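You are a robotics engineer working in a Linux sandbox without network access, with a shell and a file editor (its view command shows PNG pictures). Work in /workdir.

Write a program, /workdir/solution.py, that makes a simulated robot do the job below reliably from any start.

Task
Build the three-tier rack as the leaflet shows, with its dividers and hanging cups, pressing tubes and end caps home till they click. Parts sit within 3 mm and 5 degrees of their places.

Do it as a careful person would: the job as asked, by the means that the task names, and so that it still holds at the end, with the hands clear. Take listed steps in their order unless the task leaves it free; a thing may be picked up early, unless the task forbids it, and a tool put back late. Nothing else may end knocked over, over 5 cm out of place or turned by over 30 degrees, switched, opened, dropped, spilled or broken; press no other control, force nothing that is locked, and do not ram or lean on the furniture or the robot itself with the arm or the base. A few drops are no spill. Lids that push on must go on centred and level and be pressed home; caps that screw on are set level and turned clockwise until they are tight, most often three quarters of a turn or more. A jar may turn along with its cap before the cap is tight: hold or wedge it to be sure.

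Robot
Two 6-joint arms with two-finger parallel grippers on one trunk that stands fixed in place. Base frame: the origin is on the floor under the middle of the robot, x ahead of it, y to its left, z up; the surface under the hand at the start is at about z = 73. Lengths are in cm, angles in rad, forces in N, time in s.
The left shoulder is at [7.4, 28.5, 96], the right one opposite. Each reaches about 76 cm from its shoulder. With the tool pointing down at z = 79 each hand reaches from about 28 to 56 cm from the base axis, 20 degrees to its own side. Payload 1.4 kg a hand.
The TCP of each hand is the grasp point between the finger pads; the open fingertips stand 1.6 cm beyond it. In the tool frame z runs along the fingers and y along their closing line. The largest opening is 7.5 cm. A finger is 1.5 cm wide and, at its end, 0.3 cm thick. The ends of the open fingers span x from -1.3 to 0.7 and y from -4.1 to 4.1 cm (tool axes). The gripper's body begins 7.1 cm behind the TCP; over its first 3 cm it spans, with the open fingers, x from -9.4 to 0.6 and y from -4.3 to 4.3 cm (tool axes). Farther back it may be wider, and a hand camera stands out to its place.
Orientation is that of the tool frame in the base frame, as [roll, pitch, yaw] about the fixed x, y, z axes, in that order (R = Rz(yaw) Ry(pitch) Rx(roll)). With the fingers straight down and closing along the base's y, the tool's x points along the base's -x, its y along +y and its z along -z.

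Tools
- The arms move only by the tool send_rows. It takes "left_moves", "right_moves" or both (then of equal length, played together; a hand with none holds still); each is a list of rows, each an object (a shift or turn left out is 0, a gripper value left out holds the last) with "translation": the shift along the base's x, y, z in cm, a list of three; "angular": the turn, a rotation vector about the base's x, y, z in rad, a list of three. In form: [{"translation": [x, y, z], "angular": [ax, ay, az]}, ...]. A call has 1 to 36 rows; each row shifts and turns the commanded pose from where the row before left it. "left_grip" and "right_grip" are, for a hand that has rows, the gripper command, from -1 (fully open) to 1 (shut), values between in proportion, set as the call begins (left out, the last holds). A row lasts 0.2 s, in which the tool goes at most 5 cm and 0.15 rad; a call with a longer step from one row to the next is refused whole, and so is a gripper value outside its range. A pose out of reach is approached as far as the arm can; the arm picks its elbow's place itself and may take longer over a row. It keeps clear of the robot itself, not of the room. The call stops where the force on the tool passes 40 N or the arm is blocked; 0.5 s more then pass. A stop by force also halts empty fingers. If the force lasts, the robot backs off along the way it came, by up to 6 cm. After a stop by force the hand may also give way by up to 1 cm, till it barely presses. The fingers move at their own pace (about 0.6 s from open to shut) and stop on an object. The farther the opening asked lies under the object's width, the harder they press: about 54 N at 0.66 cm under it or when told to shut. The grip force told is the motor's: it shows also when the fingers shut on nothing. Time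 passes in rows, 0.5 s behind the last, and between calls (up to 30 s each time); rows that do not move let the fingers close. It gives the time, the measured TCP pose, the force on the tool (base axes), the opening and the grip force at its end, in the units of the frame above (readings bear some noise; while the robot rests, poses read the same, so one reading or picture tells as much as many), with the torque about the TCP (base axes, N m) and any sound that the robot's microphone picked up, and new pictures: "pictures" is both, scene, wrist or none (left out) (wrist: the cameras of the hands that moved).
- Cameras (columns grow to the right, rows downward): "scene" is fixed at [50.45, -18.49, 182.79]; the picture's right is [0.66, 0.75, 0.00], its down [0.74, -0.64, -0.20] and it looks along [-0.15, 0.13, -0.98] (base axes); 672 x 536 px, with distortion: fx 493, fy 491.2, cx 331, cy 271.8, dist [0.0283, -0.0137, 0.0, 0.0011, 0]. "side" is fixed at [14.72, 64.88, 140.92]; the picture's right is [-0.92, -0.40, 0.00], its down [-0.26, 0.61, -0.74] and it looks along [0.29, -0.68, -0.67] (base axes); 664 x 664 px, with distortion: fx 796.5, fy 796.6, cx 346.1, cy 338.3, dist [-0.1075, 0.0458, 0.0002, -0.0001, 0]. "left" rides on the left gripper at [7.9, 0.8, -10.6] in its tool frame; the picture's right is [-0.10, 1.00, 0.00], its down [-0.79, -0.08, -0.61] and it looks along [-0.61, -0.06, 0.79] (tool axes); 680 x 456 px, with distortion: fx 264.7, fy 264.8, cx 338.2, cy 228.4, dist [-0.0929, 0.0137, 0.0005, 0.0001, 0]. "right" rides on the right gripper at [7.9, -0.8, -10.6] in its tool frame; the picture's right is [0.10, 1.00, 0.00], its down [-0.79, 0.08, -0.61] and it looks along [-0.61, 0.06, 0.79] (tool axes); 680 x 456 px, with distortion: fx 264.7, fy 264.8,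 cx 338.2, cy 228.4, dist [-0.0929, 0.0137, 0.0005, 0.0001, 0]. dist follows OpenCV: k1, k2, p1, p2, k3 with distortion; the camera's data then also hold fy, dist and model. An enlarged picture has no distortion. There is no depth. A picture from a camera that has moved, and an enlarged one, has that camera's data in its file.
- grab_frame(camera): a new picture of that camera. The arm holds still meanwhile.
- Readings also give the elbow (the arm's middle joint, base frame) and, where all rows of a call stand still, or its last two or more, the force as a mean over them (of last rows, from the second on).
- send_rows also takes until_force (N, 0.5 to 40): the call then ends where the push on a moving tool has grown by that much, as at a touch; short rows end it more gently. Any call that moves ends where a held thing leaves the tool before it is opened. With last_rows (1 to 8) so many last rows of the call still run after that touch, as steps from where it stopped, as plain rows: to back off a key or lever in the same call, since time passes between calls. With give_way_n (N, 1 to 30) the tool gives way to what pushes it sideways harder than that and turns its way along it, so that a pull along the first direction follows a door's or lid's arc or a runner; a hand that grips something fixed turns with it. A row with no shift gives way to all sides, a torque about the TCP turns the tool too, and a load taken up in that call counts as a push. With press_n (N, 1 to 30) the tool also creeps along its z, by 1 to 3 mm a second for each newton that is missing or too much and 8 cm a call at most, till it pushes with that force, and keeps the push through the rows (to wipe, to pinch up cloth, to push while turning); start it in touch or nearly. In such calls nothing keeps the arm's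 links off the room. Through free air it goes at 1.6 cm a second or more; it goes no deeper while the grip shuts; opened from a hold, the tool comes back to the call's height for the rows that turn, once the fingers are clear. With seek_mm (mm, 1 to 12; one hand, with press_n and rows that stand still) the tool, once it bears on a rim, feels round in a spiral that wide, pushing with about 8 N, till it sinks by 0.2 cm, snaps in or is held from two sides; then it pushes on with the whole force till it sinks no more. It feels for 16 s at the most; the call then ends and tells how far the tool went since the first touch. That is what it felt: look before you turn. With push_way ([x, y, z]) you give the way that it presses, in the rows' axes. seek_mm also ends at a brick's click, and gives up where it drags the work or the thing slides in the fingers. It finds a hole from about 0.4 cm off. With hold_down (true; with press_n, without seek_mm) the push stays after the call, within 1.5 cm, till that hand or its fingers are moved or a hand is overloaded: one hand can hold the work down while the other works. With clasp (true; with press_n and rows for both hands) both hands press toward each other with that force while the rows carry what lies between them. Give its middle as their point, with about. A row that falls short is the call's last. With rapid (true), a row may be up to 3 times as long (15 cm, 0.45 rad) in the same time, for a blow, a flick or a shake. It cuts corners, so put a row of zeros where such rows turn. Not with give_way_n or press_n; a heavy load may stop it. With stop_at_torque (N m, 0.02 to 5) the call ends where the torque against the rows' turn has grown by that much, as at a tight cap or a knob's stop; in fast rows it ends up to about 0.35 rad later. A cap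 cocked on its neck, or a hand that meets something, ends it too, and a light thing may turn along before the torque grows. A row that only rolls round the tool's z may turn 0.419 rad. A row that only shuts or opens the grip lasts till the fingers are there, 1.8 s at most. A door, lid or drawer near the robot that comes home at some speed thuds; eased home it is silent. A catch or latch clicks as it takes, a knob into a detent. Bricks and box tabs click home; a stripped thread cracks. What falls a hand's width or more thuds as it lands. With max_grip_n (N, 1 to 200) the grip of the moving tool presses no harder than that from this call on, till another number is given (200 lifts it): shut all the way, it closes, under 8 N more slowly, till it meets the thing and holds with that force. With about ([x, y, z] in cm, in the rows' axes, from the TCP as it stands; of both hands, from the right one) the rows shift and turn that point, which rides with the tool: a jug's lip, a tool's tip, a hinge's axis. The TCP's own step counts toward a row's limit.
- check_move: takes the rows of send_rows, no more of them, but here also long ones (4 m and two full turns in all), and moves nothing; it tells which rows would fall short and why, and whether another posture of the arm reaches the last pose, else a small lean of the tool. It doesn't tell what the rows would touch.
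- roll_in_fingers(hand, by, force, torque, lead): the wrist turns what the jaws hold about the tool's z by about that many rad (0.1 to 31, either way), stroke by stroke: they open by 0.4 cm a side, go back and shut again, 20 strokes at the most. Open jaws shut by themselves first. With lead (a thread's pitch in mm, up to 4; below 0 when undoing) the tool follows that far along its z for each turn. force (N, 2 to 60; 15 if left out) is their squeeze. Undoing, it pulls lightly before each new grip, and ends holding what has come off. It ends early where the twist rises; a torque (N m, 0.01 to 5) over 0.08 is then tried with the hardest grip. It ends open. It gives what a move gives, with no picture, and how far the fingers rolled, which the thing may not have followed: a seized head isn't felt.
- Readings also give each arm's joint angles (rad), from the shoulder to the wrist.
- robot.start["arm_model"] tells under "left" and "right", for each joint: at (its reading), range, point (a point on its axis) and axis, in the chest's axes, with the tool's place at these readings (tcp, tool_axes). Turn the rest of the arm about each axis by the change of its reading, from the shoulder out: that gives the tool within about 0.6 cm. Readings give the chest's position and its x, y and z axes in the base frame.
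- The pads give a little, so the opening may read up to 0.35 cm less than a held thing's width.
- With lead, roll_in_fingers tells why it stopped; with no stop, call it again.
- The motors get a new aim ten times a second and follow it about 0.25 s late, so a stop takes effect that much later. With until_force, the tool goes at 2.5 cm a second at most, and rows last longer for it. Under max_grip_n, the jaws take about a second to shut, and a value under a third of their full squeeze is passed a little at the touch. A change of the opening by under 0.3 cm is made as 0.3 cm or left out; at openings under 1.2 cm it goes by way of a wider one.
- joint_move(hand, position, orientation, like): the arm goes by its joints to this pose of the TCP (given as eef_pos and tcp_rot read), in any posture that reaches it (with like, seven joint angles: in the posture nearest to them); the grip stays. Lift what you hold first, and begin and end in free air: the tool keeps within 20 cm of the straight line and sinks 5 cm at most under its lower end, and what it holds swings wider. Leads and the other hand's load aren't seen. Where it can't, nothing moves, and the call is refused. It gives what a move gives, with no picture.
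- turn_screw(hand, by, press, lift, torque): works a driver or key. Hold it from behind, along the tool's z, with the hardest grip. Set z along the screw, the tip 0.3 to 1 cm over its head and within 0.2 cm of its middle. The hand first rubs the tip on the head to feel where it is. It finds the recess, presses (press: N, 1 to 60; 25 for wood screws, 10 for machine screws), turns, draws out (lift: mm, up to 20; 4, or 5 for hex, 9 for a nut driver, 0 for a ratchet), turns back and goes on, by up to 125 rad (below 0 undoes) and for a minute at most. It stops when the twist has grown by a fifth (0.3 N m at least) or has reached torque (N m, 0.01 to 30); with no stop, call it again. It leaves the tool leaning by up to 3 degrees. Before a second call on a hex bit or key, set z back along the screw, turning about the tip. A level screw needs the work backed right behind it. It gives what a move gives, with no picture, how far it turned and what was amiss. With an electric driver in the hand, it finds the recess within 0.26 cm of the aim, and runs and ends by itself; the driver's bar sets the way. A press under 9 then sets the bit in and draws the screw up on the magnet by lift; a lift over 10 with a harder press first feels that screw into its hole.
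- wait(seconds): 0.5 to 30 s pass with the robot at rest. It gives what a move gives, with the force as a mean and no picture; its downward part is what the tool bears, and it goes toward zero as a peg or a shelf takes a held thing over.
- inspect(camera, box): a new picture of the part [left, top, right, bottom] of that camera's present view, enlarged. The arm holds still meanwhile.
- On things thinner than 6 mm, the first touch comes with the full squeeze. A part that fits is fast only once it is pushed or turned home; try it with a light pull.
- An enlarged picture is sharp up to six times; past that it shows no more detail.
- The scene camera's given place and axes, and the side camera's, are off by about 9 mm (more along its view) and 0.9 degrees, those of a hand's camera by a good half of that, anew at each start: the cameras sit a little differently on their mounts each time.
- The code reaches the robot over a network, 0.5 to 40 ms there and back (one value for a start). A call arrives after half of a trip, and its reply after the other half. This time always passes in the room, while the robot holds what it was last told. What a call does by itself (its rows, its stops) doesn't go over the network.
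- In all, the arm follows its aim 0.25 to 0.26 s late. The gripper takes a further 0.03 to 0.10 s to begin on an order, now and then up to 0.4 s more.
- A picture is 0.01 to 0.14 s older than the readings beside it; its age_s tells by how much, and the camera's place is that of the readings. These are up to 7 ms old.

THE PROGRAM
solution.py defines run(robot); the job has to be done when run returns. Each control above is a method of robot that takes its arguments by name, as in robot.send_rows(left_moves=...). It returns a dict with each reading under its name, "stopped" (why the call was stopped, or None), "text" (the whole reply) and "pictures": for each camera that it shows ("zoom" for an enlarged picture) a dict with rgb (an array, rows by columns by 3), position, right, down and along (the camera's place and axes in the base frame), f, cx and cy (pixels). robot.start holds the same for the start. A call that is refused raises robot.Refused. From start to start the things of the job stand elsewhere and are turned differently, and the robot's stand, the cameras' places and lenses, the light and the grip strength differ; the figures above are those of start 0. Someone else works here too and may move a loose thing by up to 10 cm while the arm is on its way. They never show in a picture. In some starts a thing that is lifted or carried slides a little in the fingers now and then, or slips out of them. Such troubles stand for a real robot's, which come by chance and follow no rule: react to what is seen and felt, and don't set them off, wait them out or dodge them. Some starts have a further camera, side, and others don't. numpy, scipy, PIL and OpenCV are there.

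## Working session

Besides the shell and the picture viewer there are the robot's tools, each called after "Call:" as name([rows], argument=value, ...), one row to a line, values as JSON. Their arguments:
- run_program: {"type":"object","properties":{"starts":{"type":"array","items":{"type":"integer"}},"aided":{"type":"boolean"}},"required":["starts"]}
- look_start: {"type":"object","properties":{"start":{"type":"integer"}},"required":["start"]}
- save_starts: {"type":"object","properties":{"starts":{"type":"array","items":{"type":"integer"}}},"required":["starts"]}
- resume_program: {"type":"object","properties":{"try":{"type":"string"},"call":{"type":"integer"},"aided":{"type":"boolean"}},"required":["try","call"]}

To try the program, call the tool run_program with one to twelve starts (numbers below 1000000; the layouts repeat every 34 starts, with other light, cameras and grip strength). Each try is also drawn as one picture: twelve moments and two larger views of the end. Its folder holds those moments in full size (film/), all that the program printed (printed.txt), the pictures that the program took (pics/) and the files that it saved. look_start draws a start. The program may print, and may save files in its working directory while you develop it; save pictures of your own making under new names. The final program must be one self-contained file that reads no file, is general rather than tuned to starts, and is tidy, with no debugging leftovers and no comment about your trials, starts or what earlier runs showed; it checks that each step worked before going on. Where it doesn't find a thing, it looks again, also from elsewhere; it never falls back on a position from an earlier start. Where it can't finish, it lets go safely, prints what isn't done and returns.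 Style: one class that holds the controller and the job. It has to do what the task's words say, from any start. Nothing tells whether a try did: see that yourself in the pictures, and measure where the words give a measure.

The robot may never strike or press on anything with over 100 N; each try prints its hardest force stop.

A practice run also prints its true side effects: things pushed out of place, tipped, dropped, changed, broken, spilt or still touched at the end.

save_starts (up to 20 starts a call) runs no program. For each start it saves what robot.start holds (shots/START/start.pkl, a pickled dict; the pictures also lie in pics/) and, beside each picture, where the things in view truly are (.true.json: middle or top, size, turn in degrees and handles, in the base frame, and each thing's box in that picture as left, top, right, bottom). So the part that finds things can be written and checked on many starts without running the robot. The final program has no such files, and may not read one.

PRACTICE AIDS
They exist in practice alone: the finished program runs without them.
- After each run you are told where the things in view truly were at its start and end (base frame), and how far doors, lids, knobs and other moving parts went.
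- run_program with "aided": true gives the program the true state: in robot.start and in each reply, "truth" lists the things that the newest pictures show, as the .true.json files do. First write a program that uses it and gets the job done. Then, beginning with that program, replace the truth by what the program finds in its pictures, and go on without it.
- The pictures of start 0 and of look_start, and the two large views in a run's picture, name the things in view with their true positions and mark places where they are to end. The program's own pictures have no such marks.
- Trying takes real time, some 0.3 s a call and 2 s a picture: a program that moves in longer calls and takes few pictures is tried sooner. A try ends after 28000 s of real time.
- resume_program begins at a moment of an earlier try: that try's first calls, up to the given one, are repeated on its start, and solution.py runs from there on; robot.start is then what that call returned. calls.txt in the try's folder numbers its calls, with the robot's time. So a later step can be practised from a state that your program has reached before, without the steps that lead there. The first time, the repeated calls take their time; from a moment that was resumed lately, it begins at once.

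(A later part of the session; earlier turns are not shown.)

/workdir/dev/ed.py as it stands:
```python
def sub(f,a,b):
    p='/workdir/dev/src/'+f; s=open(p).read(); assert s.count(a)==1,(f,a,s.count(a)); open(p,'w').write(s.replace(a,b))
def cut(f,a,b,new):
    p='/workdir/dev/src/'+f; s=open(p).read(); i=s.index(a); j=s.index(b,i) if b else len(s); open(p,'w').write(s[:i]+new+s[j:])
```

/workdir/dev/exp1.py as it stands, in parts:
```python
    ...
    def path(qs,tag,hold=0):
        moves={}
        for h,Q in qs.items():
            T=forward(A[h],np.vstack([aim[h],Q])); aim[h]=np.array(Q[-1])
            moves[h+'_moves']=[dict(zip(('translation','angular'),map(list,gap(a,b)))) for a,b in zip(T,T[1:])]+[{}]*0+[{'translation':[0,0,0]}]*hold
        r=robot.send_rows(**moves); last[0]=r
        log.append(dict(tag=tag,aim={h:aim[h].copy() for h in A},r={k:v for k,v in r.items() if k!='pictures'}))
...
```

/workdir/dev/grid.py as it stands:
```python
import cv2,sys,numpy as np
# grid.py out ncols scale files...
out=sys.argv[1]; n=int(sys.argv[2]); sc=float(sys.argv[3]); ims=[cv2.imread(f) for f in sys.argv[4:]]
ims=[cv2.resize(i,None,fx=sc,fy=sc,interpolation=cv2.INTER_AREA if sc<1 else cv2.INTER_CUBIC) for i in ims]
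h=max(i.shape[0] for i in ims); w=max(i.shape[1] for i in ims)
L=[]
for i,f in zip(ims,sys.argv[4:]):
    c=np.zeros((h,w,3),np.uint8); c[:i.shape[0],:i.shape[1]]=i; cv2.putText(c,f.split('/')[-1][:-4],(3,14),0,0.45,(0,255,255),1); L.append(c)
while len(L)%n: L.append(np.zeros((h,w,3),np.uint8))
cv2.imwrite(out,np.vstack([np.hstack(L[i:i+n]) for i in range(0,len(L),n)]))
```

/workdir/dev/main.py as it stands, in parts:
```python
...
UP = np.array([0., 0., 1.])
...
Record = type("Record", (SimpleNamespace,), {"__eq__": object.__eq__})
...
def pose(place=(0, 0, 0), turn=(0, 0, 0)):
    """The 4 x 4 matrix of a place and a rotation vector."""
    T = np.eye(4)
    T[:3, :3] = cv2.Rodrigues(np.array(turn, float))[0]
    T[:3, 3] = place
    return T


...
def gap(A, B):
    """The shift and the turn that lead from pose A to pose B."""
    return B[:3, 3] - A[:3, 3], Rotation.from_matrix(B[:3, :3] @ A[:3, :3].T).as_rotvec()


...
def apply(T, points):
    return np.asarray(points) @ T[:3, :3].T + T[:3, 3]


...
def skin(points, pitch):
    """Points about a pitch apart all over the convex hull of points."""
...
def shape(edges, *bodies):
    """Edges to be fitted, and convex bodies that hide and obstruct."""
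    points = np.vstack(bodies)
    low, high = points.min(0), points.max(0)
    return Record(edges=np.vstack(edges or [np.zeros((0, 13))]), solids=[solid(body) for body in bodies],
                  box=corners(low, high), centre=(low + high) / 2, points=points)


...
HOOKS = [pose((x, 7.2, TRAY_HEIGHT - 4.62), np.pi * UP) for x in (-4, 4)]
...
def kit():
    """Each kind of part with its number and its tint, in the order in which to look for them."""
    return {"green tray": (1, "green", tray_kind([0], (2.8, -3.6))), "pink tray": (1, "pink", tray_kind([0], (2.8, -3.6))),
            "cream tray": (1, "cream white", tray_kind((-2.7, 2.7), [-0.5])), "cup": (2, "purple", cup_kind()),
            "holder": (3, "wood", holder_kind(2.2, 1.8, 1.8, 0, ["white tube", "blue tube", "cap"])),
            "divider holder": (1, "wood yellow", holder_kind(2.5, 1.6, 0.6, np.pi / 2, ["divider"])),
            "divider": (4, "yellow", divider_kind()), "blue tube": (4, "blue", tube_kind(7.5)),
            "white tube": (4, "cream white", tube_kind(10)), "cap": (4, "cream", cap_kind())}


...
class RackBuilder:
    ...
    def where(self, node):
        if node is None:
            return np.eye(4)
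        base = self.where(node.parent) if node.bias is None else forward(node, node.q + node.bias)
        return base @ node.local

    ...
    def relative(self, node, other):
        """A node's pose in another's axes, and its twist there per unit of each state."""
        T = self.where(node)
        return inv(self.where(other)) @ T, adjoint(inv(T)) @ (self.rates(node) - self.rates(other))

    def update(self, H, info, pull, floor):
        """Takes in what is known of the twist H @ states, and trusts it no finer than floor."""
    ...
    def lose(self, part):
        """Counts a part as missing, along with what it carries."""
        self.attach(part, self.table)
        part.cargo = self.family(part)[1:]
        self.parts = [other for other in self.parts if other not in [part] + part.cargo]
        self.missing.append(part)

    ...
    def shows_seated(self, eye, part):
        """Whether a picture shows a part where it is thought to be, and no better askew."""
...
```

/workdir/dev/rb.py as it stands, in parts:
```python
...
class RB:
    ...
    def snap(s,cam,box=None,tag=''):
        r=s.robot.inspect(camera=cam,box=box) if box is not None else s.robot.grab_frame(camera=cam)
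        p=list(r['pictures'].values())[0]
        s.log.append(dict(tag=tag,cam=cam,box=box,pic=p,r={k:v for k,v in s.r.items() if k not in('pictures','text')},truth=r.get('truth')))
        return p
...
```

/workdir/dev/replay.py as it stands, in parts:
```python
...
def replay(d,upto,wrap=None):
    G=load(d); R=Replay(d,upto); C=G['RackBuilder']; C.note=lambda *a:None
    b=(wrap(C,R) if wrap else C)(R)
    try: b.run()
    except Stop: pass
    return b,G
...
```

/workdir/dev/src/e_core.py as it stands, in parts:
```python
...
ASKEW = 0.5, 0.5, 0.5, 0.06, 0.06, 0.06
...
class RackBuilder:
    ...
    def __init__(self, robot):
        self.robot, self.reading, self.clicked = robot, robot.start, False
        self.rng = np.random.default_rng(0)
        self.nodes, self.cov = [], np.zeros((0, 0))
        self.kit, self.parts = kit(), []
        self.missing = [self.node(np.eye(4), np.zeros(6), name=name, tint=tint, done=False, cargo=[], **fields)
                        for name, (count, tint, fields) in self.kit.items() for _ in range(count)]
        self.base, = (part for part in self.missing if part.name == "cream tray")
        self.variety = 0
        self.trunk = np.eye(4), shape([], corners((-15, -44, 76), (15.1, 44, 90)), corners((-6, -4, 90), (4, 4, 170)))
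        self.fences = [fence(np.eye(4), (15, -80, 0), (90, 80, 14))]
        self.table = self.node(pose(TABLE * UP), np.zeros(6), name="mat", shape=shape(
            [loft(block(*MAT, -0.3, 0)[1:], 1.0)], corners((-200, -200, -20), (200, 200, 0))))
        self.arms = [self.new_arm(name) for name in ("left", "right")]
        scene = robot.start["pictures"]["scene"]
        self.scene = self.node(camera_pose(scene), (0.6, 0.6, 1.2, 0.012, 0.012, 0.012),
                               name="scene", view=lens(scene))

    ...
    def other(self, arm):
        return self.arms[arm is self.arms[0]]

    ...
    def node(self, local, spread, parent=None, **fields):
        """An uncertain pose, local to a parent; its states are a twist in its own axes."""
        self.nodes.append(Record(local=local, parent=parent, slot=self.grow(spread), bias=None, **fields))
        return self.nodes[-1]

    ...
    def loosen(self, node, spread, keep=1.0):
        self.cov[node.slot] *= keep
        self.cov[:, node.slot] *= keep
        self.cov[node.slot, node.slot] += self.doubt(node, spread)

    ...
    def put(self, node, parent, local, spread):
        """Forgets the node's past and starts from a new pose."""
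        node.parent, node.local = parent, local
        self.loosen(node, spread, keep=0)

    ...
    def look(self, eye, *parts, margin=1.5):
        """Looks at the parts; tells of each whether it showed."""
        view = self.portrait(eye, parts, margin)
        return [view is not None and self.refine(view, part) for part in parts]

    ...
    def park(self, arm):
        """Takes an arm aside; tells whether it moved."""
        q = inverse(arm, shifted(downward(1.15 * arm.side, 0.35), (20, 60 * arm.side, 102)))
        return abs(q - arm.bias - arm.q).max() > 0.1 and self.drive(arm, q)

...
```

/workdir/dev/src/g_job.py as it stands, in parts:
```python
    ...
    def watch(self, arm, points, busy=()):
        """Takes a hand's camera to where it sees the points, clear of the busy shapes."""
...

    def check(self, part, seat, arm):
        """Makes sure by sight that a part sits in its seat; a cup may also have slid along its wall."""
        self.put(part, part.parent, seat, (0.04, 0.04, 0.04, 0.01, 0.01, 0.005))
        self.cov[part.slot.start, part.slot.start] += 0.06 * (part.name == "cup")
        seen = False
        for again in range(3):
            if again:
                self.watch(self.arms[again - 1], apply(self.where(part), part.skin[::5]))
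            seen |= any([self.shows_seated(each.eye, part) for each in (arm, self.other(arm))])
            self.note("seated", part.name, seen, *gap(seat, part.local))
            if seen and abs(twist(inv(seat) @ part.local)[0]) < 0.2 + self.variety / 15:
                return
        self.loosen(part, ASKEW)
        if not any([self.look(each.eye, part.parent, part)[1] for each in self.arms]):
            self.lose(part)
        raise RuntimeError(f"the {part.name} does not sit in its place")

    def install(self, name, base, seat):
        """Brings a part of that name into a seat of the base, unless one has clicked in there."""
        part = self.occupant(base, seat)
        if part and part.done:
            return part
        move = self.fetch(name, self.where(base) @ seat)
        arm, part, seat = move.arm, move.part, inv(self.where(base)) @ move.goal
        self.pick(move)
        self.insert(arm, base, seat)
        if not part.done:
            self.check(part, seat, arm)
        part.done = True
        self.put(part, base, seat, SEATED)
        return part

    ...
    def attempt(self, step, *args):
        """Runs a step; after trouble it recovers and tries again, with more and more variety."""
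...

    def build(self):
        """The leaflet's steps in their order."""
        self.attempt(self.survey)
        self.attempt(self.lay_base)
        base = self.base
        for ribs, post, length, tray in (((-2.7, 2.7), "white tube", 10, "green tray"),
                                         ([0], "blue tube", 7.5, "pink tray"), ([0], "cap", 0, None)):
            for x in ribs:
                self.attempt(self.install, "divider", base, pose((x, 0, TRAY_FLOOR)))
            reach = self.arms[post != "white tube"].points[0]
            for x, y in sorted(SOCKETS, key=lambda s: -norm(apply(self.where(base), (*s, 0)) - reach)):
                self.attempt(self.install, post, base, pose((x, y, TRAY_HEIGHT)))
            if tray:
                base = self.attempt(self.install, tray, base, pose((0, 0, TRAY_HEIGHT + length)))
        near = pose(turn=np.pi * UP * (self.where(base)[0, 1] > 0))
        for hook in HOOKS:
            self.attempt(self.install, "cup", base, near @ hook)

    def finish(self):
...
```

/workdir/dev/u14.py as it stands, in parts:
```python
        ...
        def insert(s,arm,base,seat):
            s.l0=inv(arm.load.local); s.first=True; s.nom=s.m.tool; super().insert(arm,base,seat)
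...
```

View /workdir/dev/g.png

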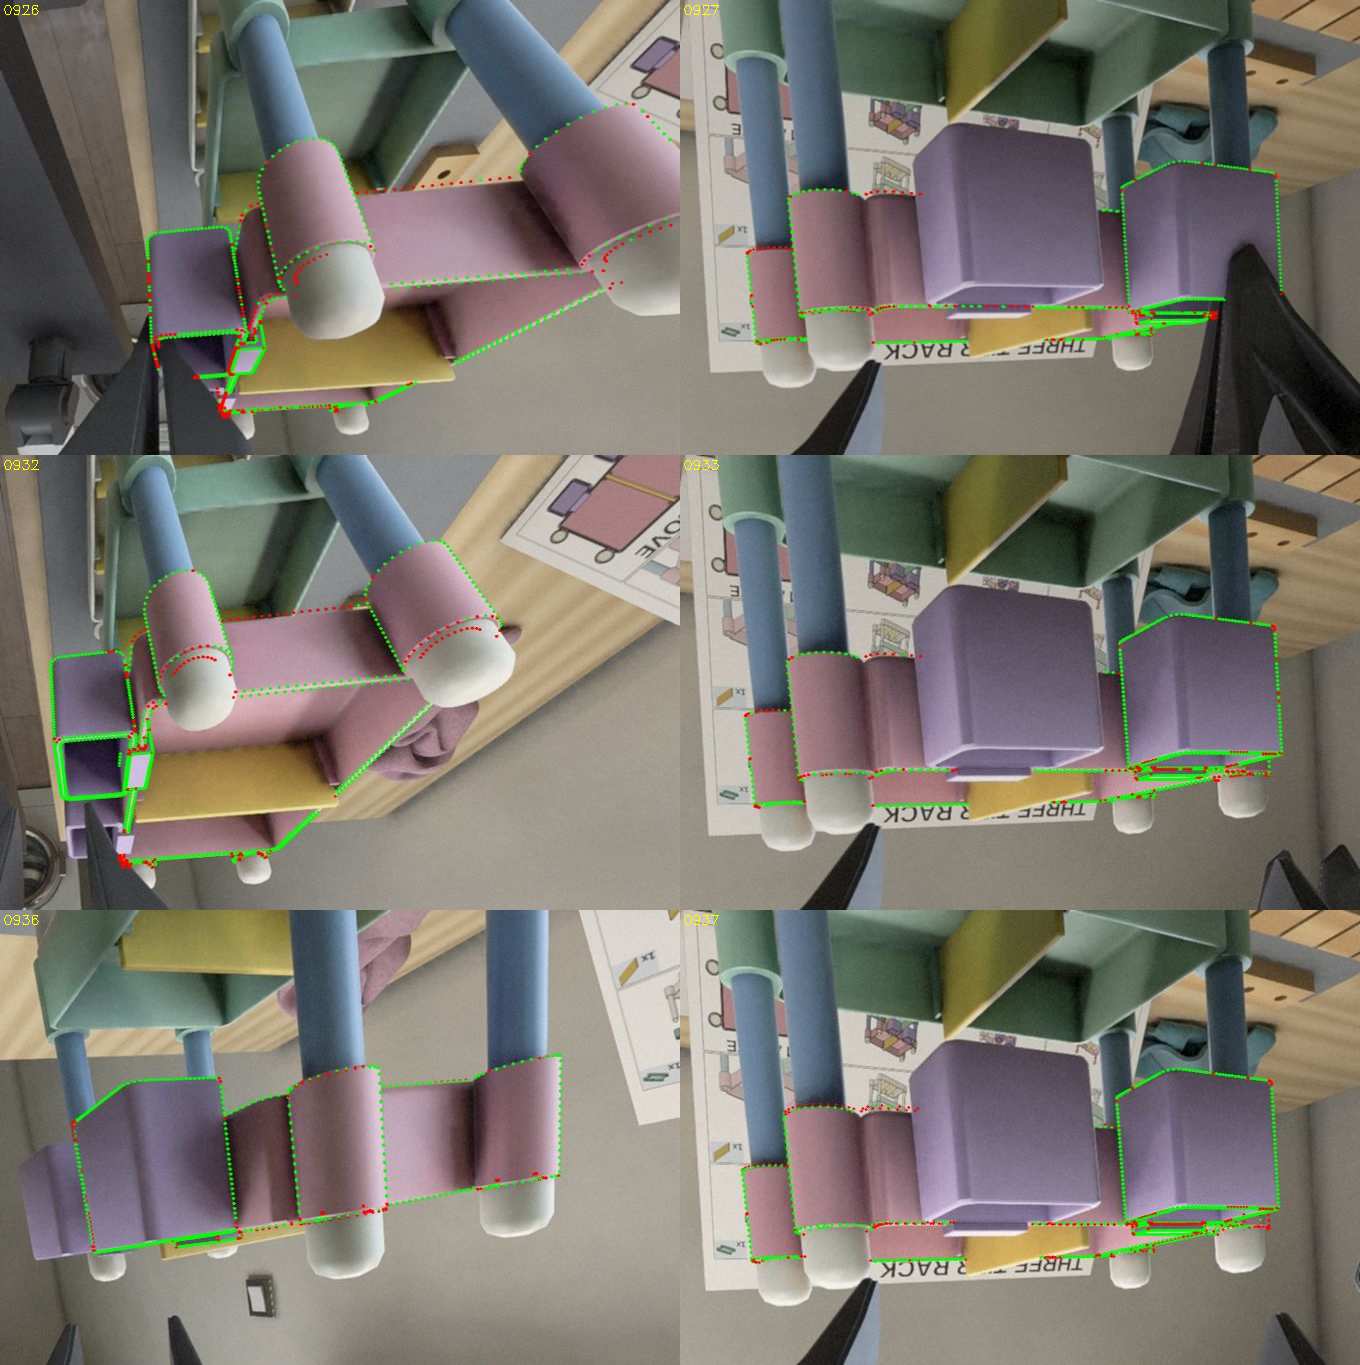

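```bash
cd /workdir && cat > dev/v1.py <<'EOF'
"""shadow filter for the cup steps with a welded top tray"""
import sys,copy,pickle; sys.path.insert(0,'/workdir/dev')
from replay import *
d=sys.argv[1]; ops=[]; snap={}
def wrap(C,R):
    class W(C):
        depth=0
        def install(s,name,base,seat):
            if name=='cup' and not snap:
                r=s.robot; s.robot=None; snap['b']=copy.deepcopy(s); s.robot=r
            return super().install(name,base,seat)
        def note(s,*a):
            if snap and a[0]=='seated': ops.append(('note',R.n,a[3].copy()))
        def press(s,arm,base,seat):
            if snap: ops.append(('pre',R.n,('N',s.nodes.index(arm.load)),('N',s.nodes.index(base)),seat))
            return super().press(arm,base,seat)
        def check(s,part,seat,arm):
            if snap: ops.append(('check',R.n,('N',s.nodes.index(part)),seat))
            return super().check(part,seat,arm)
        def take_reading(s,r):
            super().take_reading(r)
            if snap: ops.append(('width',R.n,[a.width for a in s.arms]))
    def rec(name):
        def f(s,*a,**k):
            if snap and s.depth==0 and s is not snap['b']:
                ops.append((name,R.n,[('N',s.nodes.index(x)) if hasattr(x,'slot') else ('V',x,s.nodes.index(x.eye)) if hasattr(x,'rgb') else copy.deepcopy(x) for x in a],k))
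            s.depth+=1
            try: return getattr(C,name)(s,*a,**k)
            finally: s.depth-=1
        setattr(W,name,f)
    for n in('follow','refine','loosen','attach','put'): rec(n)
    def portrait(s,eye,parts,margin=1.5):
        s.lastview=C.portrait(s,eye,parts,margin); return s.lastview
    W.portrait=portrait
    def shows(s,eye,part):
        v=s.portrait(eye,[part.parent,part]); ops.append(('shows',R.n,('V',v,s.nodes.index(eye)),('N',s.nodes.index(part)))) if snap and v else 0
        s.depth+=1; s.portrait=lambda *a:v
        try: return C.shows_seated(s,eye,part)
        finally: s.depth-=1; del s.portrait
    W.shows_seated=shows
    return W
b,G=replay(d,10**6,wrap); globals().update({k:v for k,v in G.items() if not k.startswith('__')})
def shadow(weld):
    s=copy.deepcopy(snap['b']); s.__class__=G['RackBuilder']; views={}
    tray=[p for p in s.parts if p.name=='pink tray'][0]
    if weld:
        posts=[(s.relative(p,tray)[0][:3,3],p.shape) for p in s.parts if p.name in("cap","blue tube")]
        tray.shape=shape([tray.shape.edges]+[B.edges+np.r_[t,np.zeros(7),t] for t,B in posts],*(x.points for x in tray.shape.solids),*(x.points+t for t,B in posts for x in B.solids))
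        s.parts=[p for p in s.parts if p.name not in("cap","blue tube")]
    def arg(x):
        if isinstance(x,tuple) and x and isinstance(x[0],str):
            if x[0]=='N': return s.nodes[x[1]]
            if id(x[1]) not in views: views[id(x[1])]=Record(**dict(vars(x[1]),eye=s.nodes[x[2]],shown=[]))
            return views[id(x[1])]
        return x
    out=[]
    for op in ops:
        if op[0]=='note': out.append('%+.2f'%cur.local[0,3] if 0 else '%+.2f'%(s.where(tray)[1,0]*(cur.local[0,3]-seat[0,3])))
        elif op[0]=='pre': out.append('| y%+.0f pre %+.2f ->'%(s.where(tray)[1,0]*op[4][0,3],s.where(tray)[1,0]*(s.relative(arg(op[2]),tray)[0][0,3]-op[4][0,3])))
        elif op[0]=='check': cur,seat=arg(op[2]),op[3]; chk=True
        elif op[0]=='width':
            for a,w in zip(s.arms,op[2]): a.width=w
        elif op[0]=='shows':
            v=arg(op[2]); s.portrait=lambda *a:v; s.shows_seated(v.eye,arg(op[3])); del s.portrait
        else:
            a=[arg(x) for x in op[2]]; getattr(s,op[0])(*a,**op[3])
            if op[0]=='put' and a[0].name=='cup' and len(a[3])==6 and a[3][0]==0.04: s.cov[a[0].slot.start,a[0].slot.start]+=.06
    print(d[9:],'weld' if weld else 'old ',' '.join(out))
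shadow(0); shadow(1)
EOF
(for s in 84 90 94 102 85 86; do python3 dev/v1.py runs/024_start$s 2>&1 | tail -3; done > /tmp/a.txt &
for s in 112 87 91 96 97 100; do python3 dev/v1.py runs/024_start$s 2>&1 | tail -3; done > /tmp/b.txt; wait); cat /tmp/a.txt /tmp/b.txt
```

```text
Still running in the background as job /tmp/bash_jobs.1000/d647698bbb18 (pid 11078).
```

```bash
cd /workdir && python3 - <<'EOF'
import cv2,numpy as np
T=[]
for s in (84,90,94,102,85,86,112,87,91,96,97,100):
    im=cv2.imread(f'runs/024_start{s}/film.png')[600:,:640]
    m=(im[...,0]<60)&(im[...,1]>200)&(im[...,2]>200)
    ys,xs=np.where(m); y0=int(np.median(ys))-60
    c=im[max(y0,0):max(y0,0)+125,60:600].copy(); cv2.putText(c,str(s),(2,14),0,.5,(255,255,255),1); T.append(c)
g=np.vstack([np.hstack(T[i:i+2]) for i in range(0,12,2)]); cv2.imwrite('dev/g.png',cv2.resize(g,None,fx=1.5,fy=1.5,interpolation=cv2.INTER_CUBIC))
EOF
cat /tmp/a.txt /tmp/b.txt
```

```text
start84 old  | y-4 pre -0.05 -> +0.03 | y+4 pre +0.05 -> +0.01
start84 weld | y-4 pre -0.08 -> -0.01 | y+4 pre -0.25 -> -0.25
start90 old  | y-4 pre +0.07 -> +0.03 | y+4 pre +0.01 -> -0.12
start90 weld | y-4 pre +0.10 -> +0.04 | y+4 pre -0.07 -> -0.15
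start94 old  | y-4 pre +0.03 -> +0.04 | y+4 pre -0.06 -> -0.12
start94 weld | y-4 pre -0.01 -> +0.00 | y+4 pre -0.17 -> -0.17
start102 old  | y-4 pre +0.05 -> -0.00 | y+4 pre +0.06 -> +0.05
start102 weld | y-4 pre +0.04 -> -0.03 | y+4 pre +0.08 -> +0.10
    nm,k,r=s.log[s.n]; s.n+=1; assert nm==name,(s.n,nm,name); return s.fill(r)
                                      ^^^^^^^^
AssertionError: (609, 'send_rows', 'inspect')
start86 old  | y-4 pre +0.02 -> +0.12 | y+4 pre +0.06 -> +0.10
start86 weld | y-4 pre -0.03 -> +0.05 | y+4 pre +0.06 -> +0.09
start112 old  | y-4 pre -0.06 -> -0.34 -0.34 -0.34 | y-4 pre +0.04 -> -0.22 -0.23 -0.24 | y-4 pre +0.02 -> -0.20 | y+4 pre +0.05 -> -0.21 -0.19
start112 weld | y-4 pre -0.02 -> -0.32 -0.32 -0.32 | y-4 pre +0.09 -> -0.21 -0.23 -0.24 | y-4 pre +0.02 -> -0.21 | y+4 pre +0.06 -> -0.21 -0.21
start87 old  | y-4 pre +0.03 -> +0.13 | y+4 pre +0.05 -> +0.12
start87 weld | y-4 pre +0.04 -> +0.10 | y+4 pre +0.04 -> +0.11
start91 old  | y-4 pre -0.06 -> -0.07 | y+4 pre -0.02 -> -0.11
start91 weld | y-4 pre -0.13 -> -0.11 | y+4 pre -0.04 -> -0.18
start96 old  | y-4 pre +0.07 -> +0.09 | y+4 pre +0.00 -> -0.03
start96 weld | y-4 pre -0.05 -> -0.05 | y+4 pre -0.10 -> -0.09
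start97 old  | y-4 pre -0.05 -> -0.10 | y+4 pre -0.06 -> +0.11
start97 weld | y-4 pre -0.19 -> -0.21 | y+4 pre -0.08 -> +0.12
```

View /workdir/dev/g.png

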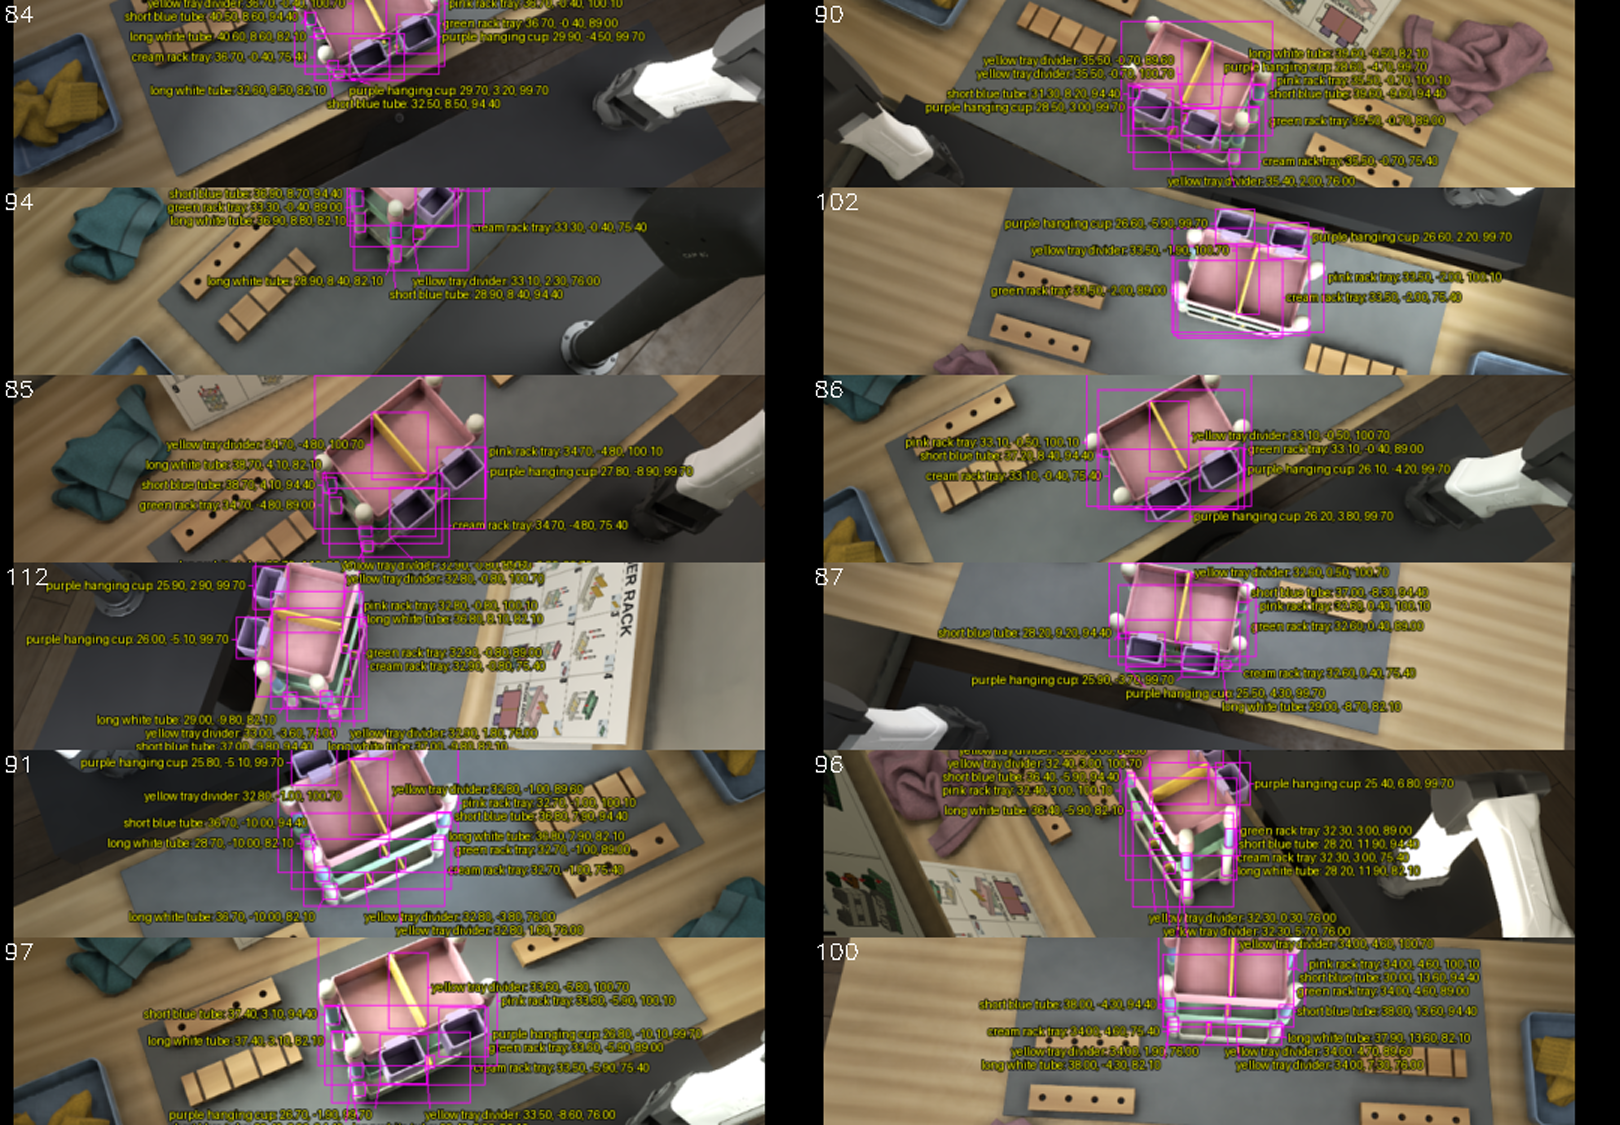

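```bash
cd /workdir && cat /tmp/b.txt | tail -2; cp -r dev/src bak/src_024b; python3 - <<'EOF'
import sys; sys.path.insert(0,'dev')
from ed import *
J='dev/src/g_job.py'
cut(J,'    def check(self, part, seat, arm):','    def install(self, name, base, seat):','''    def check(self, part, seat, eyes):
        """Makes sure by sight that a part sits in its seat; a cup may also be off along its wall."""
        part.done = False
        self.put(part, part.parent, seat, (0.04, 0.04, 0.04, 0.01, 0.01, 0.005))
        self.cov[part.slot.start, part.slot.start] += 0.06 * (part.name == "cup")
        for arm in [None] + self.arms:
            if arm:
                self.watch(arm, apply(self.where(part), part.skin[::5]))
                eyes = [arm.eye, self.other(arm).eye]
            if any([self.shows_seated(eye, part) for eye in eyes]):
                off = (inv(seat) @ part.local)[0, 3]
                self.note("seated", part.name, eyes[0].name, self.where(part.parent)[1, 0] * np.array([seat[0, 3], off * seat[0, 0]]), gap(seat, part.local)[0][1:])
                if abs(off) > 0.17 + self.variety / 15:
                    part.lead -= 0.6 * off
                    raise RuntimeError(f"the {part.name} sits {abs(off):.1f} cm beside its place")
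                part.done = True
                return
        self.loosen(part, ASKEW)
        if not any([self.look(each.eye, part.parent, part)[1] for each in self.arms]):
            self.lose(part)
        raise RuntimeError(f"the {part.name} does not sit in its place")

''')
sub(J,'''        self.insert(arm, base, seat)
        if not part.done:
            self.check(part, seat, arm)
        part.done = True
''','''        self.insert(arm, base, seat @ pose((part.lead, 0, 0)))
        if not part.done:
            self.check(part, seat, [arm.eye, self.other(arm).eye])
''')
sub(J,'''    def build(self):
''','''    def merge_top(self, tray):
        """Makes one shape of the top tray, its caps and the tubes under it, which fits more surely."""
        posts = [part for part in self.parts if part.name in ("cap", "blue tube")]
        pieces = [(self.relative(part, tray)[0][:3, 3], part.shape) for part in [tray] + posts]
        tray.shape = shape([body.edges + np.r_[place, np.zeros(7), place] for place, body in pieces],
                           *(s.points + place for place, body in pieces for s in body.solids))
        self.parts = [part for part in self.parts if part not in posts]

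    def check_cups(self, tray, seats):
        """Checks both cups from above with the hands clear; one that was found off its place is hung anew."""
        cups = [self.install("cup", tray, seat) for seat in seats]
        for arm in self.arms:
            self.park(arm)
        for cup, seat in zip(cups, seats):
            self.check(cup, seat, [self.scene])

    def build(self):
''')
sub(J,'''        near = pose(turn=np.pi * UP * (self.where(base)[0, 1] > 0))
        for hook in HOOKS:
            self.attempt(self.install, "cup", base, near @ hook)
''','''        self.merge_top(base)
        seats = pose(turn=np.pi * UP * (self.where(base)[0, 1] > 0)) @ HOOKS
        for seat in seats:
            self.attempt(self.install, "cup", base, seat)
        self.attempt(self.check_cups, base, seats)
''')
E='dev/src/e_core.py'
sub(E,'''        self.missing = [self.node(np.eye(4), np.zeros(6), name=name, tint=tint, done=False, cargo=[], **fields)
''','''        self.missing = [self.node(np.eye(4), np.zeros(6), name=name, tint=tint, done=False, cargo=[], lead=0, **fields)
''')
EOF
cat dev/ed.py; bash dev/build.sh; cat dev/dry.sh; time bash dev/dry.sh 3 16 2>&1 | tail
```

```text
start100 old  | y-4 pre +0.06 -> -0.03 | y+4 pre +0.02 -> +0.02
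start100 weld | y-4 pre -0.05 -> -0.05 | y+4 pre +0.05 -> +0.05
def sub(f,a,b):
    p='/workdir/dev/src/'+f; s=open(p).read(); assert s.count(a)==1,(f,a,s.count(a)); open(p,'w').write(s.replace(a,b))
def cut(f,a,b,new):
    p='/workdir/dev/src/'+f; s=open(p).read(); i=s.index(a); j=s.index(b,i) if b else len(s); open(p,'w').write(s[:i]+new+s[j:])
#!/bin/bash
# dry.sh N.. : kinematic dry runs, two at a time
cd /workdir; printf '%s\n' "$@" | xargs -P2 -I{} sh -c 'echo {} $(python3 dev/fake.py {} | sed "s/Not in place.*//; s/cpu.*//") picks $(grep -c PICK /tmp/fake_start{}/log.txt) trouble $(grep -c TROUBLE /tmp/fake_start{}/log.txt)' | sort -n | tr '\n' ';'
3 picks 24 trouble 0;16 picks 24 trouble 0;Traceback (most recent call last):
  File "<stdin>", line 4, in <module>
  File "/workdir/dev/ed.py", line 4, in cut
    p='/workdir/dev/src/'+f; s=open(p).read(); i=s.index(a); j=s.index(b,i) if b else len(s); open(p,'w').write(s[:i]+new+s[j:])
                               ~~~~^^^
FileNotFoundError: [Errno 2] No such file or directory: '/workdir/dev/src/dev/src/g_job.py'

real	0m39.125s
user	1m7.543s
sys	0m0.607s
```

```bash
cd /workdir && python3 - <<'EOF'
import sys; sys.path.insert(0,'dev')
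from ed import *
J='g_job.py'
cut(J,'    def check(self, part, seat, arm):','    def install(self, name, base, seat):','''    def check(self, part, seat, eyes):
        """Makes sure by sight that a part sits in its seat; a cup may also be off along its wall."""
        part.done = False
        self.put(part, part.parent, seat, (0.04, 0.04, 0.04, 0.01, 0.01, 0.005))
        self.cov[part.slot.start, part.slot.start] += 0.06 * (part.name == "cup")
        for arm in [None] + self.arms:
            if arm:
                self.watch(arm, apply(self.where(part), part.skin[::5]))
                eyes = [arm.eye, self.other(arm).eye]
            if any([self.shows_seated(eye, part) for eye in eyes]):
                off = (inv(seat) @ part.local)[0, 3]
                self.note("seated", part.name, eyes[0].name, self.where(part.parent)[1, 0] * np.array([seat[0, 3], off * seat[0, 0]]), gap(seat, part.local)[0][1:])
                if abs(off) > 0.17 + self.variety / 15:
                    part.lead -= 0.6 * off
                    raise RuntimeError(f"the {part.name} sits {abs(off):.1f} cm beside its place")
                part.done = True
                return
        self.loosen(part, ASKEW)
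        if not any([self.look(each.eye, part.parent, part)[1] for each in self.arms]):
            self.lose(part)
        raise RuntimeError(f"the {part.name} does not sit in its place")

''')
sub(J,'''        self.insert(arm, base, seat)
        if not part.done:
            self.check(part, seat, arm)
        part.done = True
''','''        self.insert(arm, base, seat @ pose((part.lead, 0, 0)))
        if not part.done:
            self.check(part, seat, [arm.eye, self.other(arm).eye])
''')
sub(J,'''    def build(self):
''','''    def merge_top(self, tray):
        """Makes one shape of the top tray, its caps and the tubes under it, which fits more surely."""
        posts = [part for part in self.parts if part.name in ("cap", "blue tube")]
        pieces = [(self.relative(part, tray)[0][:3, 3], part.shape) for part in [tray] + posts]
        tray.shape = shape([body.edges + np.r_[place, np.zeros(7), place] for place, body in pieces],
                           *(s.points + place for place, body in pieces for s in body.solids))
        self.parts = [part for part in self.parts if part not in posts]

    def check_cups(self, tray, seats):
        """Checks both cups from above with the hands clear; one that was found off its place is hung anew."""
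        cups = [self.install("cup", tray, seat) for seat in seats]
        for arm in self.arms:
            self.park(arm)
        for cup, seat in zip(cups, seats):
            self.check(cup, seat, [self.scene])

    def build(self):
''')
sub(J,'''        near = pose(turn=np.pi * UP * (self.where(base)[0, 1] > 0))
        for hook in HOOKS:
            self.attempt(self.install, "cup", base, near @ hook)
''','''        self.merge_top(base)
        seats = pose(turn=np.pi * UP * (self.where(base)[0, 1] > 0)) @ HOOKS
        for seat in seats:
            self.attempt(self.install, "cup", base, seat)
        self.attempt(self.check_cups, base, seats)
''')
E='e_core.py'
sub(E,'''        self.missing = [self.node(np.eye(4), np.zeros(6), name=name, tint=tint, done=False, cargo=[], **fields)
''','''        self.missing = [self.node(np.eye(4), np.zeros(6), name=name, tint=tint, done=False, cargo=[], lead=0, **fields)
''')
EOF
bash dev/build.sh; time bash dev/dry.sh 3 16 2>&1 | tail; tail -5 /tmp/fake_start3/log.txt
for s in 102 112 86 94 96 85; do echo == $s; grep -B7 TROUBLE runs/024_start$s/log.txt | grep -v fitW | cut -c1-170 | head -16; done
```

```text
3 picks 24 trouble 0;16 picks 24 trouble 0; 717  1195   glide left miss [ 0.007 -0.003  0.004] F [0. 0. 0.] dq [ 0. -0.  0. -0.  0.  0.]
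 717  1195 seated cup left [ 4. -0.] [0. 0.]
 721  1211 seated cup scene [-4. -0.] [0. 0.]
 721  1211 seated cup scene [ 4. -0.] [0. 0.]
 721  1211 cpu 32.499
== 102
 702   995 PICK cup left [49.937  4.898 77.577] z [-0.003  0.001 -1.   ] strain 0.344 cost 1.443 w 0.25 to [31.174 29.852 73.299  0.     0.     0.816]
 703   997   grip left 2.25 -> 2.29 0.1
 707  1008    fit left cup n 404 q 0.81 s 1.5 blur 9.9 [ 0.057  0.33  -0.254  0.002  0.002  0.002]
 708  1010   glide left miss [-0.269  0.162  0.321] F [-1.  0.  1.] dq [ -2.  26. -36.  15.  -9.  -3.]
 709  1010    fit left cup n 395 q 0.78 s 1.0 blur 5.3 [ 0.089  0.074 -0.202 -0.001 -0.001  0.   ]
 710  1012   glide left miss [-0.562  0.111 -0.532] F [-0. -1.  0.] dq [ -4.  29. -49.  24.  -4.  -5.]
 710  1012 TROUBLE the fingers do not get to the cup
--
 711  1014 PICK cup left [49.677  4.955 77.572] z [-0.003  0.    -1.   ] strain 0.353 cost 1.477 w 0.25 to [29.371 24.266 73.299  0.     0.    -1.031]
 711  1014   grip left 2.25 -> 2.29 0.1
 714  1015    fit left cup n 404 q 0.82 s 1.0 blur 6.0 [-0.09   0.044 -0.107  0.001  0.002 -0.002]
 715  1017   glide left miss [-0.347  0.086  0.105] F [ 0. -0.  0.] dq [ -3.  26. -44.  23.  -5.  -7.]
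 716  1017    fit left cup n 393 q 0.79 s 0.8 blur 5.2 [ 0.014  0.05  -0.105 -0.001 -0.003 -0.002]
 717  1019   glide left miss [-0.63   0.369 -0.526] F [-3.  1.  1.] dq [ -1.  30. -51.  24.  -5.  -8.]
 717  1019 TROUBLE the fingers do not get to the cup
== 112
 754  1039    fit right cup n 215 q 0.84 s 0.4 blur 1.4 [-0.004 -0.003  0.002  0.    -0.001 -0.   ]
 754  1039 seated cup True [ 0.344 -0.053 -0.006] [ 0.006 -0.003 -0.001]
 755  1039    fit left pink tray n 259 q 0.80 s 0.5 blur 2.0 [ 0.013  0.015 -0.003  0.    -0.001  0.   ]
 755  1039    fit left cup n 264 q 0.86 s 0.3 blur 10.7 [ 0.021  0.027 -0.026  0.003  0.007 -0.017]
 756  1039    fit right pink tray n 205 q 0.84 s 0.3 blur 1.1 [ 0.     0.005 -0.    -0.    -0.    -0.   ]
 756  1039    fit right cup n 222 q 0.83 s 1.2 blur 4.6 [-0.014 -0.023  0.028 -0.    -0.008 -0.   ]
 756  1039 TROUBLE the cup does not sit in its place
--
 816  1085 seated cup True [ 0.236 -0.053  0.032] [ 0.002 -0.004  0.001]
 817  1085    fit left pink tray n 374 q 0.70 s 0.7 blur 1.2 [ 0.024  0.055  0.002 -0.    -0.    -0.   ]
 817  1085    fit left cup n 292 q 0.87 s 0.6 blur 10.6 [-0.015  0.067 -0.089  0.01   0.032 -0.012]
 818  1085    fit right pink tray n 428 q 0.76 s 0.3 blur 1.0 [-0.003  0.002  0.002  0.    -0.     0.   ]
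 818  1085    fit right cup n 435 q 0.77 s 2.0 blur 3.7 [-0.315  0.143 -0.013  0.003 -0.008 -0.003]
 818  1085 TROUBLE the cup does not sit in its place
== 86
 668   904   grip left 2.25 -> 2.27 0.0
 671   910    fit left cup n 405 q 0.75 s 1.3 blur 8.2 [ 0.146 -0.116 -0.229 -0.001 -0.004  0.002]
 672   912   glide left miss [0.313 0.214 0.109] F [-0.  0.  1.] dq [  3.  -7.  20. -18. -10.   7.]
 673   912    fit left cup n 392 q 0.77 s 1.3 blur 4.8 [ 0.273  0.026 -0.048  0.001 -0.001 -0.004]
 674   914   glide left miss [0.839 1.135 1.954] F [ 2.  6. 14.] dq [ 36.  34.  51. -79. -29.  -4.]
 674   914 TROUBLE the fingers do not get to the cup
== 94
  61    86   grip left 2.25 -> 2.26 0.1
  65    96    fit left cup n 414 q 0.79 s 2.3 blur 8.6 [ 0.084 -0.379  0.399  0.011 -0.004 -0.008]
  66    97   glide left miss [-0.123  0.026  0.456] F [-0. -0.  0.] dq [-2. 14. -6. -4.  2. -2.]
  67    97    fit left cup n 382 q 0.76 s 1.7 blur 4.9 [-0.031 -0.254  0.235  0.005 -0.004  0.001]
  68    99   glide left miss [-0.102 -0.214  0.95 ] F [-0.  2.  5.] dq [ -4.  34.  -6. -15.  -3.  -6.]
  68    99 TROUBLE the fingers do not get to the cup
--
 702   990   push 2.0 at [-0.043  0.084 -0.012] z 103.517 F [1. 2. 1.] {}
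 703   991   grip right 4.1 -> 4.13 0.1
 704   993   glide right miss [-0.093 -0.082 -0.245] F [-1.  1. -0.] dq [-2.  2. -7. -1. -7.  1.]
 704   993 PICK cup left [29.573 17.289 77.539] z [-0.274 -0.418 -0.866] strain 0.374 cost 2.889 w 0.25 to [26.656 -5.69  97.089 -0.009  0.006 -1.584]
 705   994   grip left 2.25 -> 2.3 0.1
 709  1005    fit left cup n 405 q 0.16 s 1.4 blur 8.2 [ 0.167  0.103  0.189  0.001 -0.    -0.002]
 709  1005 TROUBLE the cup is not where it was
== 96
 613   838    fit right cap n 95 q 0.67 s 1.6 blur 2.3 [ 0.572  0.052 -0.169 -0.001  0.011  0.   ]
 614   839   glide right miss [ 0.329  0.173 -0.216] F [ 1. -2. -1.] dq [  5. -15.  13.   1.   1.  10.]
 615   839    fit right pink tray n 540 q 0.80 s 1.3 blur 2.5 [ 0.011  0.109  0.054 -0.002 -0.001 -0.003]
 615   839    fit right cap n 95 q 0.52 s 1.0 blur 1.1 [ 0.272  0.017 -0.055 -0.001  0.003  0.   ]
 615   839 TROUBLE the cap does not show in the fingers
== 85
  74    96 PICK cream tray right [ 31.96  -14.081  76.495] z [-0.013  0.173 -0.985] strain 0.0 cost 0.272 w 0.25 to [34.    -5.055 73.464 -0.     0.     1.571]
  74    96   grip right 2.25 -> 2.2 0.1
  77   100    fit right cream tray n 780 q 0.91 s 1.6 blur 5.8 [-0.051  0.133  0.007  0.011  0.003  0.002]
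  78   102   glide right miss [ 0.076 -0.062 -0.062] F [-3. -2.  0.] dq [-1. -4.  1.  3. -9. -9.]
  79   102    fit right cream tray n 633 q 0.87 s 2.0 blur 4.2 [-0.097 -0.132 -0.125  0.001  0.006 -0.003]
  80   103   glide right miss [-0.005 -0.002  0.106] F [ 0. -0. -0.] dq [ -4.  -1.   3.   0. -10.  -4.]
  81   104   grip right 0 -> 0.26 49.9
  83   106 TROUBLE the right arm was stopped (stopped in row 6 (right hand): the held thing left the tool; the commanded pose is now the measured one)
real	0m43.929s
user	1m16.020s
sys	0m0.577s
```

```bash
cd /workdir && awk '$1>=667 && $1<=684' runs/024_start86/log.txt | grep -v fitW | cut -c1-170; awk '$1>=60 && $1<=76' runs/024_start94/log.txt | grep -v fitW | cut -c1-170; ls runs/024_start86/ov | awk '$1>="0670" && $1<="0682"' | tr '\n' ' '; ls runs/024_start94/ov | awk '$1>="0064" && $1<="0076"' | tr '\n' ' '
```

```text
 667   903   glide right miss [-0.044 -0.331 -0.092] F [ 0.  2. -1.] dq [  6.  -1.   2. -12.  -7.   5.]
 667   903 PICK cup left [39.905 17.346 77.55 ] z [-0.185 -0.464 -0.866] strain 0.078 cost 1.702 w 0.25 to [26.924 -3.97  97.122 -0.005  0.008 -1.58 ]
 668   904   grip left 2.25 -> 2.27 0.0
 671   910    fit left cup n 405 q 0.75 s 1.3 blur 8.2 [ 0.146 -0.116 -0.229 -0.001 -0.004  0.002]
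 672   912   glide left miss [0.313 0.214 0.109] F [-0.  0.  1.] dq [  3.  -7.  20. -18. -10.   7.]
 673   912    fit left cup n 392 q 0.77 s 1.3 blur 4.8 [ 0.273  0.026 -0.048  0.001 -0.001 -0.004]
 674   914   glide left miss [0.839 1.135 1.954] F [ 2.  6. 14.] dq [ 36.  34.  51. -79. -29.  -4.]
 674   914 TROUBLE the fingers do not get to the cup
 674   914   grip left 2.25 -> 2.25 0.0
 675   916   glide left miss [ 0.224  0.02  -0.204] F [-1.  0.  0.] dq [  2. -19.  21. -12.   0.   3.]
 675   916 PICK cup left [39.811 17.279 77.545] z [-0.187 -0.465 -0.865] strain 0.079 cost 1.711 w 0.25 to [26.922 -3.962 97.122 -0.006  0.008 -1.58 ]
 675   916   grip left 2.25 -> 2.27 0.0
 678   917    fit left cup n 404 q 0.73 s 0.9 blur 5.8 [ 0.161 -0.007 -0.175 -0.001 -0.002 -0.002]
 679   919   glide left miss [0.453 0.224 0.238] F [1. 1. 0.] dq [  4.  -7.  26. -21. -10.   8.]
 680   919    fit left cup n 395 q 0.72 s 0.9 blur 4.8 [ 0.2    0.035 -0.065  0.    -0.001 -0.004]
 681   921   glide left miss [-0.008 -0.207  0.087] F [0. 1. 1.] dq [  6.  -9.  32. -30.  -7.  10.]
 682   922   grip left 0 -> 0.21 50.6
 683   923   glide left miss [ 0.109  0.183 -0.297] F [-0.  0. -1.] dq [  6. -16.  12.  -8.   0.   5.]
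 684   923    fit left cup n 358 q 0.72 s 1.3 blur 6.4 [ 0.142  0.034  0.193  0.003  0.    -0.005]
 684   923 INSERT cup left [ 25.376  -3.3   101.277] z [-0.013 -0.499 -0.867] strain 0.0
  60    85    fit left cup n 410 q 0.80 s 0.4 blur 11.7 [ 0.095 -0.02   0.031 -0.001  0.    -0.012]
  60    85 PICK cup left [28.498 -9.631 78.416] z [ 0.    -0.001 -1.   ] strain 0.0 cost 1.243 w 0.25 to [24.806 13.964 73.514  0.     0.    -2.229]
  61    86   grip left 2.25 -> 2.26 0.1
  65    96    fit left cup n 414 q 0.79 s 2.3 blur 8.6 [ 0.084 -0.379  0.399  0.011 -0.004 -0.008]
  66    97   glide left miss [-0.123  0.026  0.456] F [-0. -0.  0.] dq [-2. 14. -6. -4.  2. -2.]
  67    97    fit left cup n 382 q 0.76 s 1.7 blur 4.9 [-0.031 -0.254  0.235  0.005 -0.004  0.001]
  68    99   glide left miss [-0.102 -0.214  0.95 ] F [-0.  2.  5.] dq [ -4.  34.  -6. -15.  -3.  -6.]
  68    99 TROUBLE the fingers do not get to the cup
  68    99   grip left 2.26 -> 2.26 0.4
  69   101   glide left miss [ 0.02   0.151 -0.265] F [-0. -0. -1.] dq [-0. -2. -8.  5. -4. -0.]
  69   101 PICK cup left [47.014 11.733 77.229] z [ 0.424  0.264 -0.866] strain 0.0 cost 0.18 w 5.0 to [48.691 10.552 73.474  0.     0.    -1.012]
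  70   102   grip left 7.0 -> 7.02 0.0
  74   112    fit left cup n 390 q 0.91 s 1.1 blur 8.0 [-0.1   -0.035  0.023 -0.009  0.001  0.002]
  75   113   glide left miss [-0.046 -0.006  0.413] F [-0. -0.  0.] dq [-2. 13. -5. -4. -5. -6.]
  76   113    fit left cup n 405 q 0.82 s 0.7 blur 4.4 [-0.023  0.006 -0.062  0.001  0.001 -0.004]
0671.jpg 0673.jpg 0678.jpg 0680.jpg 0065.jpg 0067.jpg 0074.jpg 
```

```bash
cd /workdir && python3 dev/grid.py dev/g.png 2 0.9 runs/024_start86/ov/0673.jpg runs/024_start86/ov/0680.jpg runs/024_start94/ov/0065.jpg runs/024_start94/ov/0067.jpg
```

```text
(no output)
```

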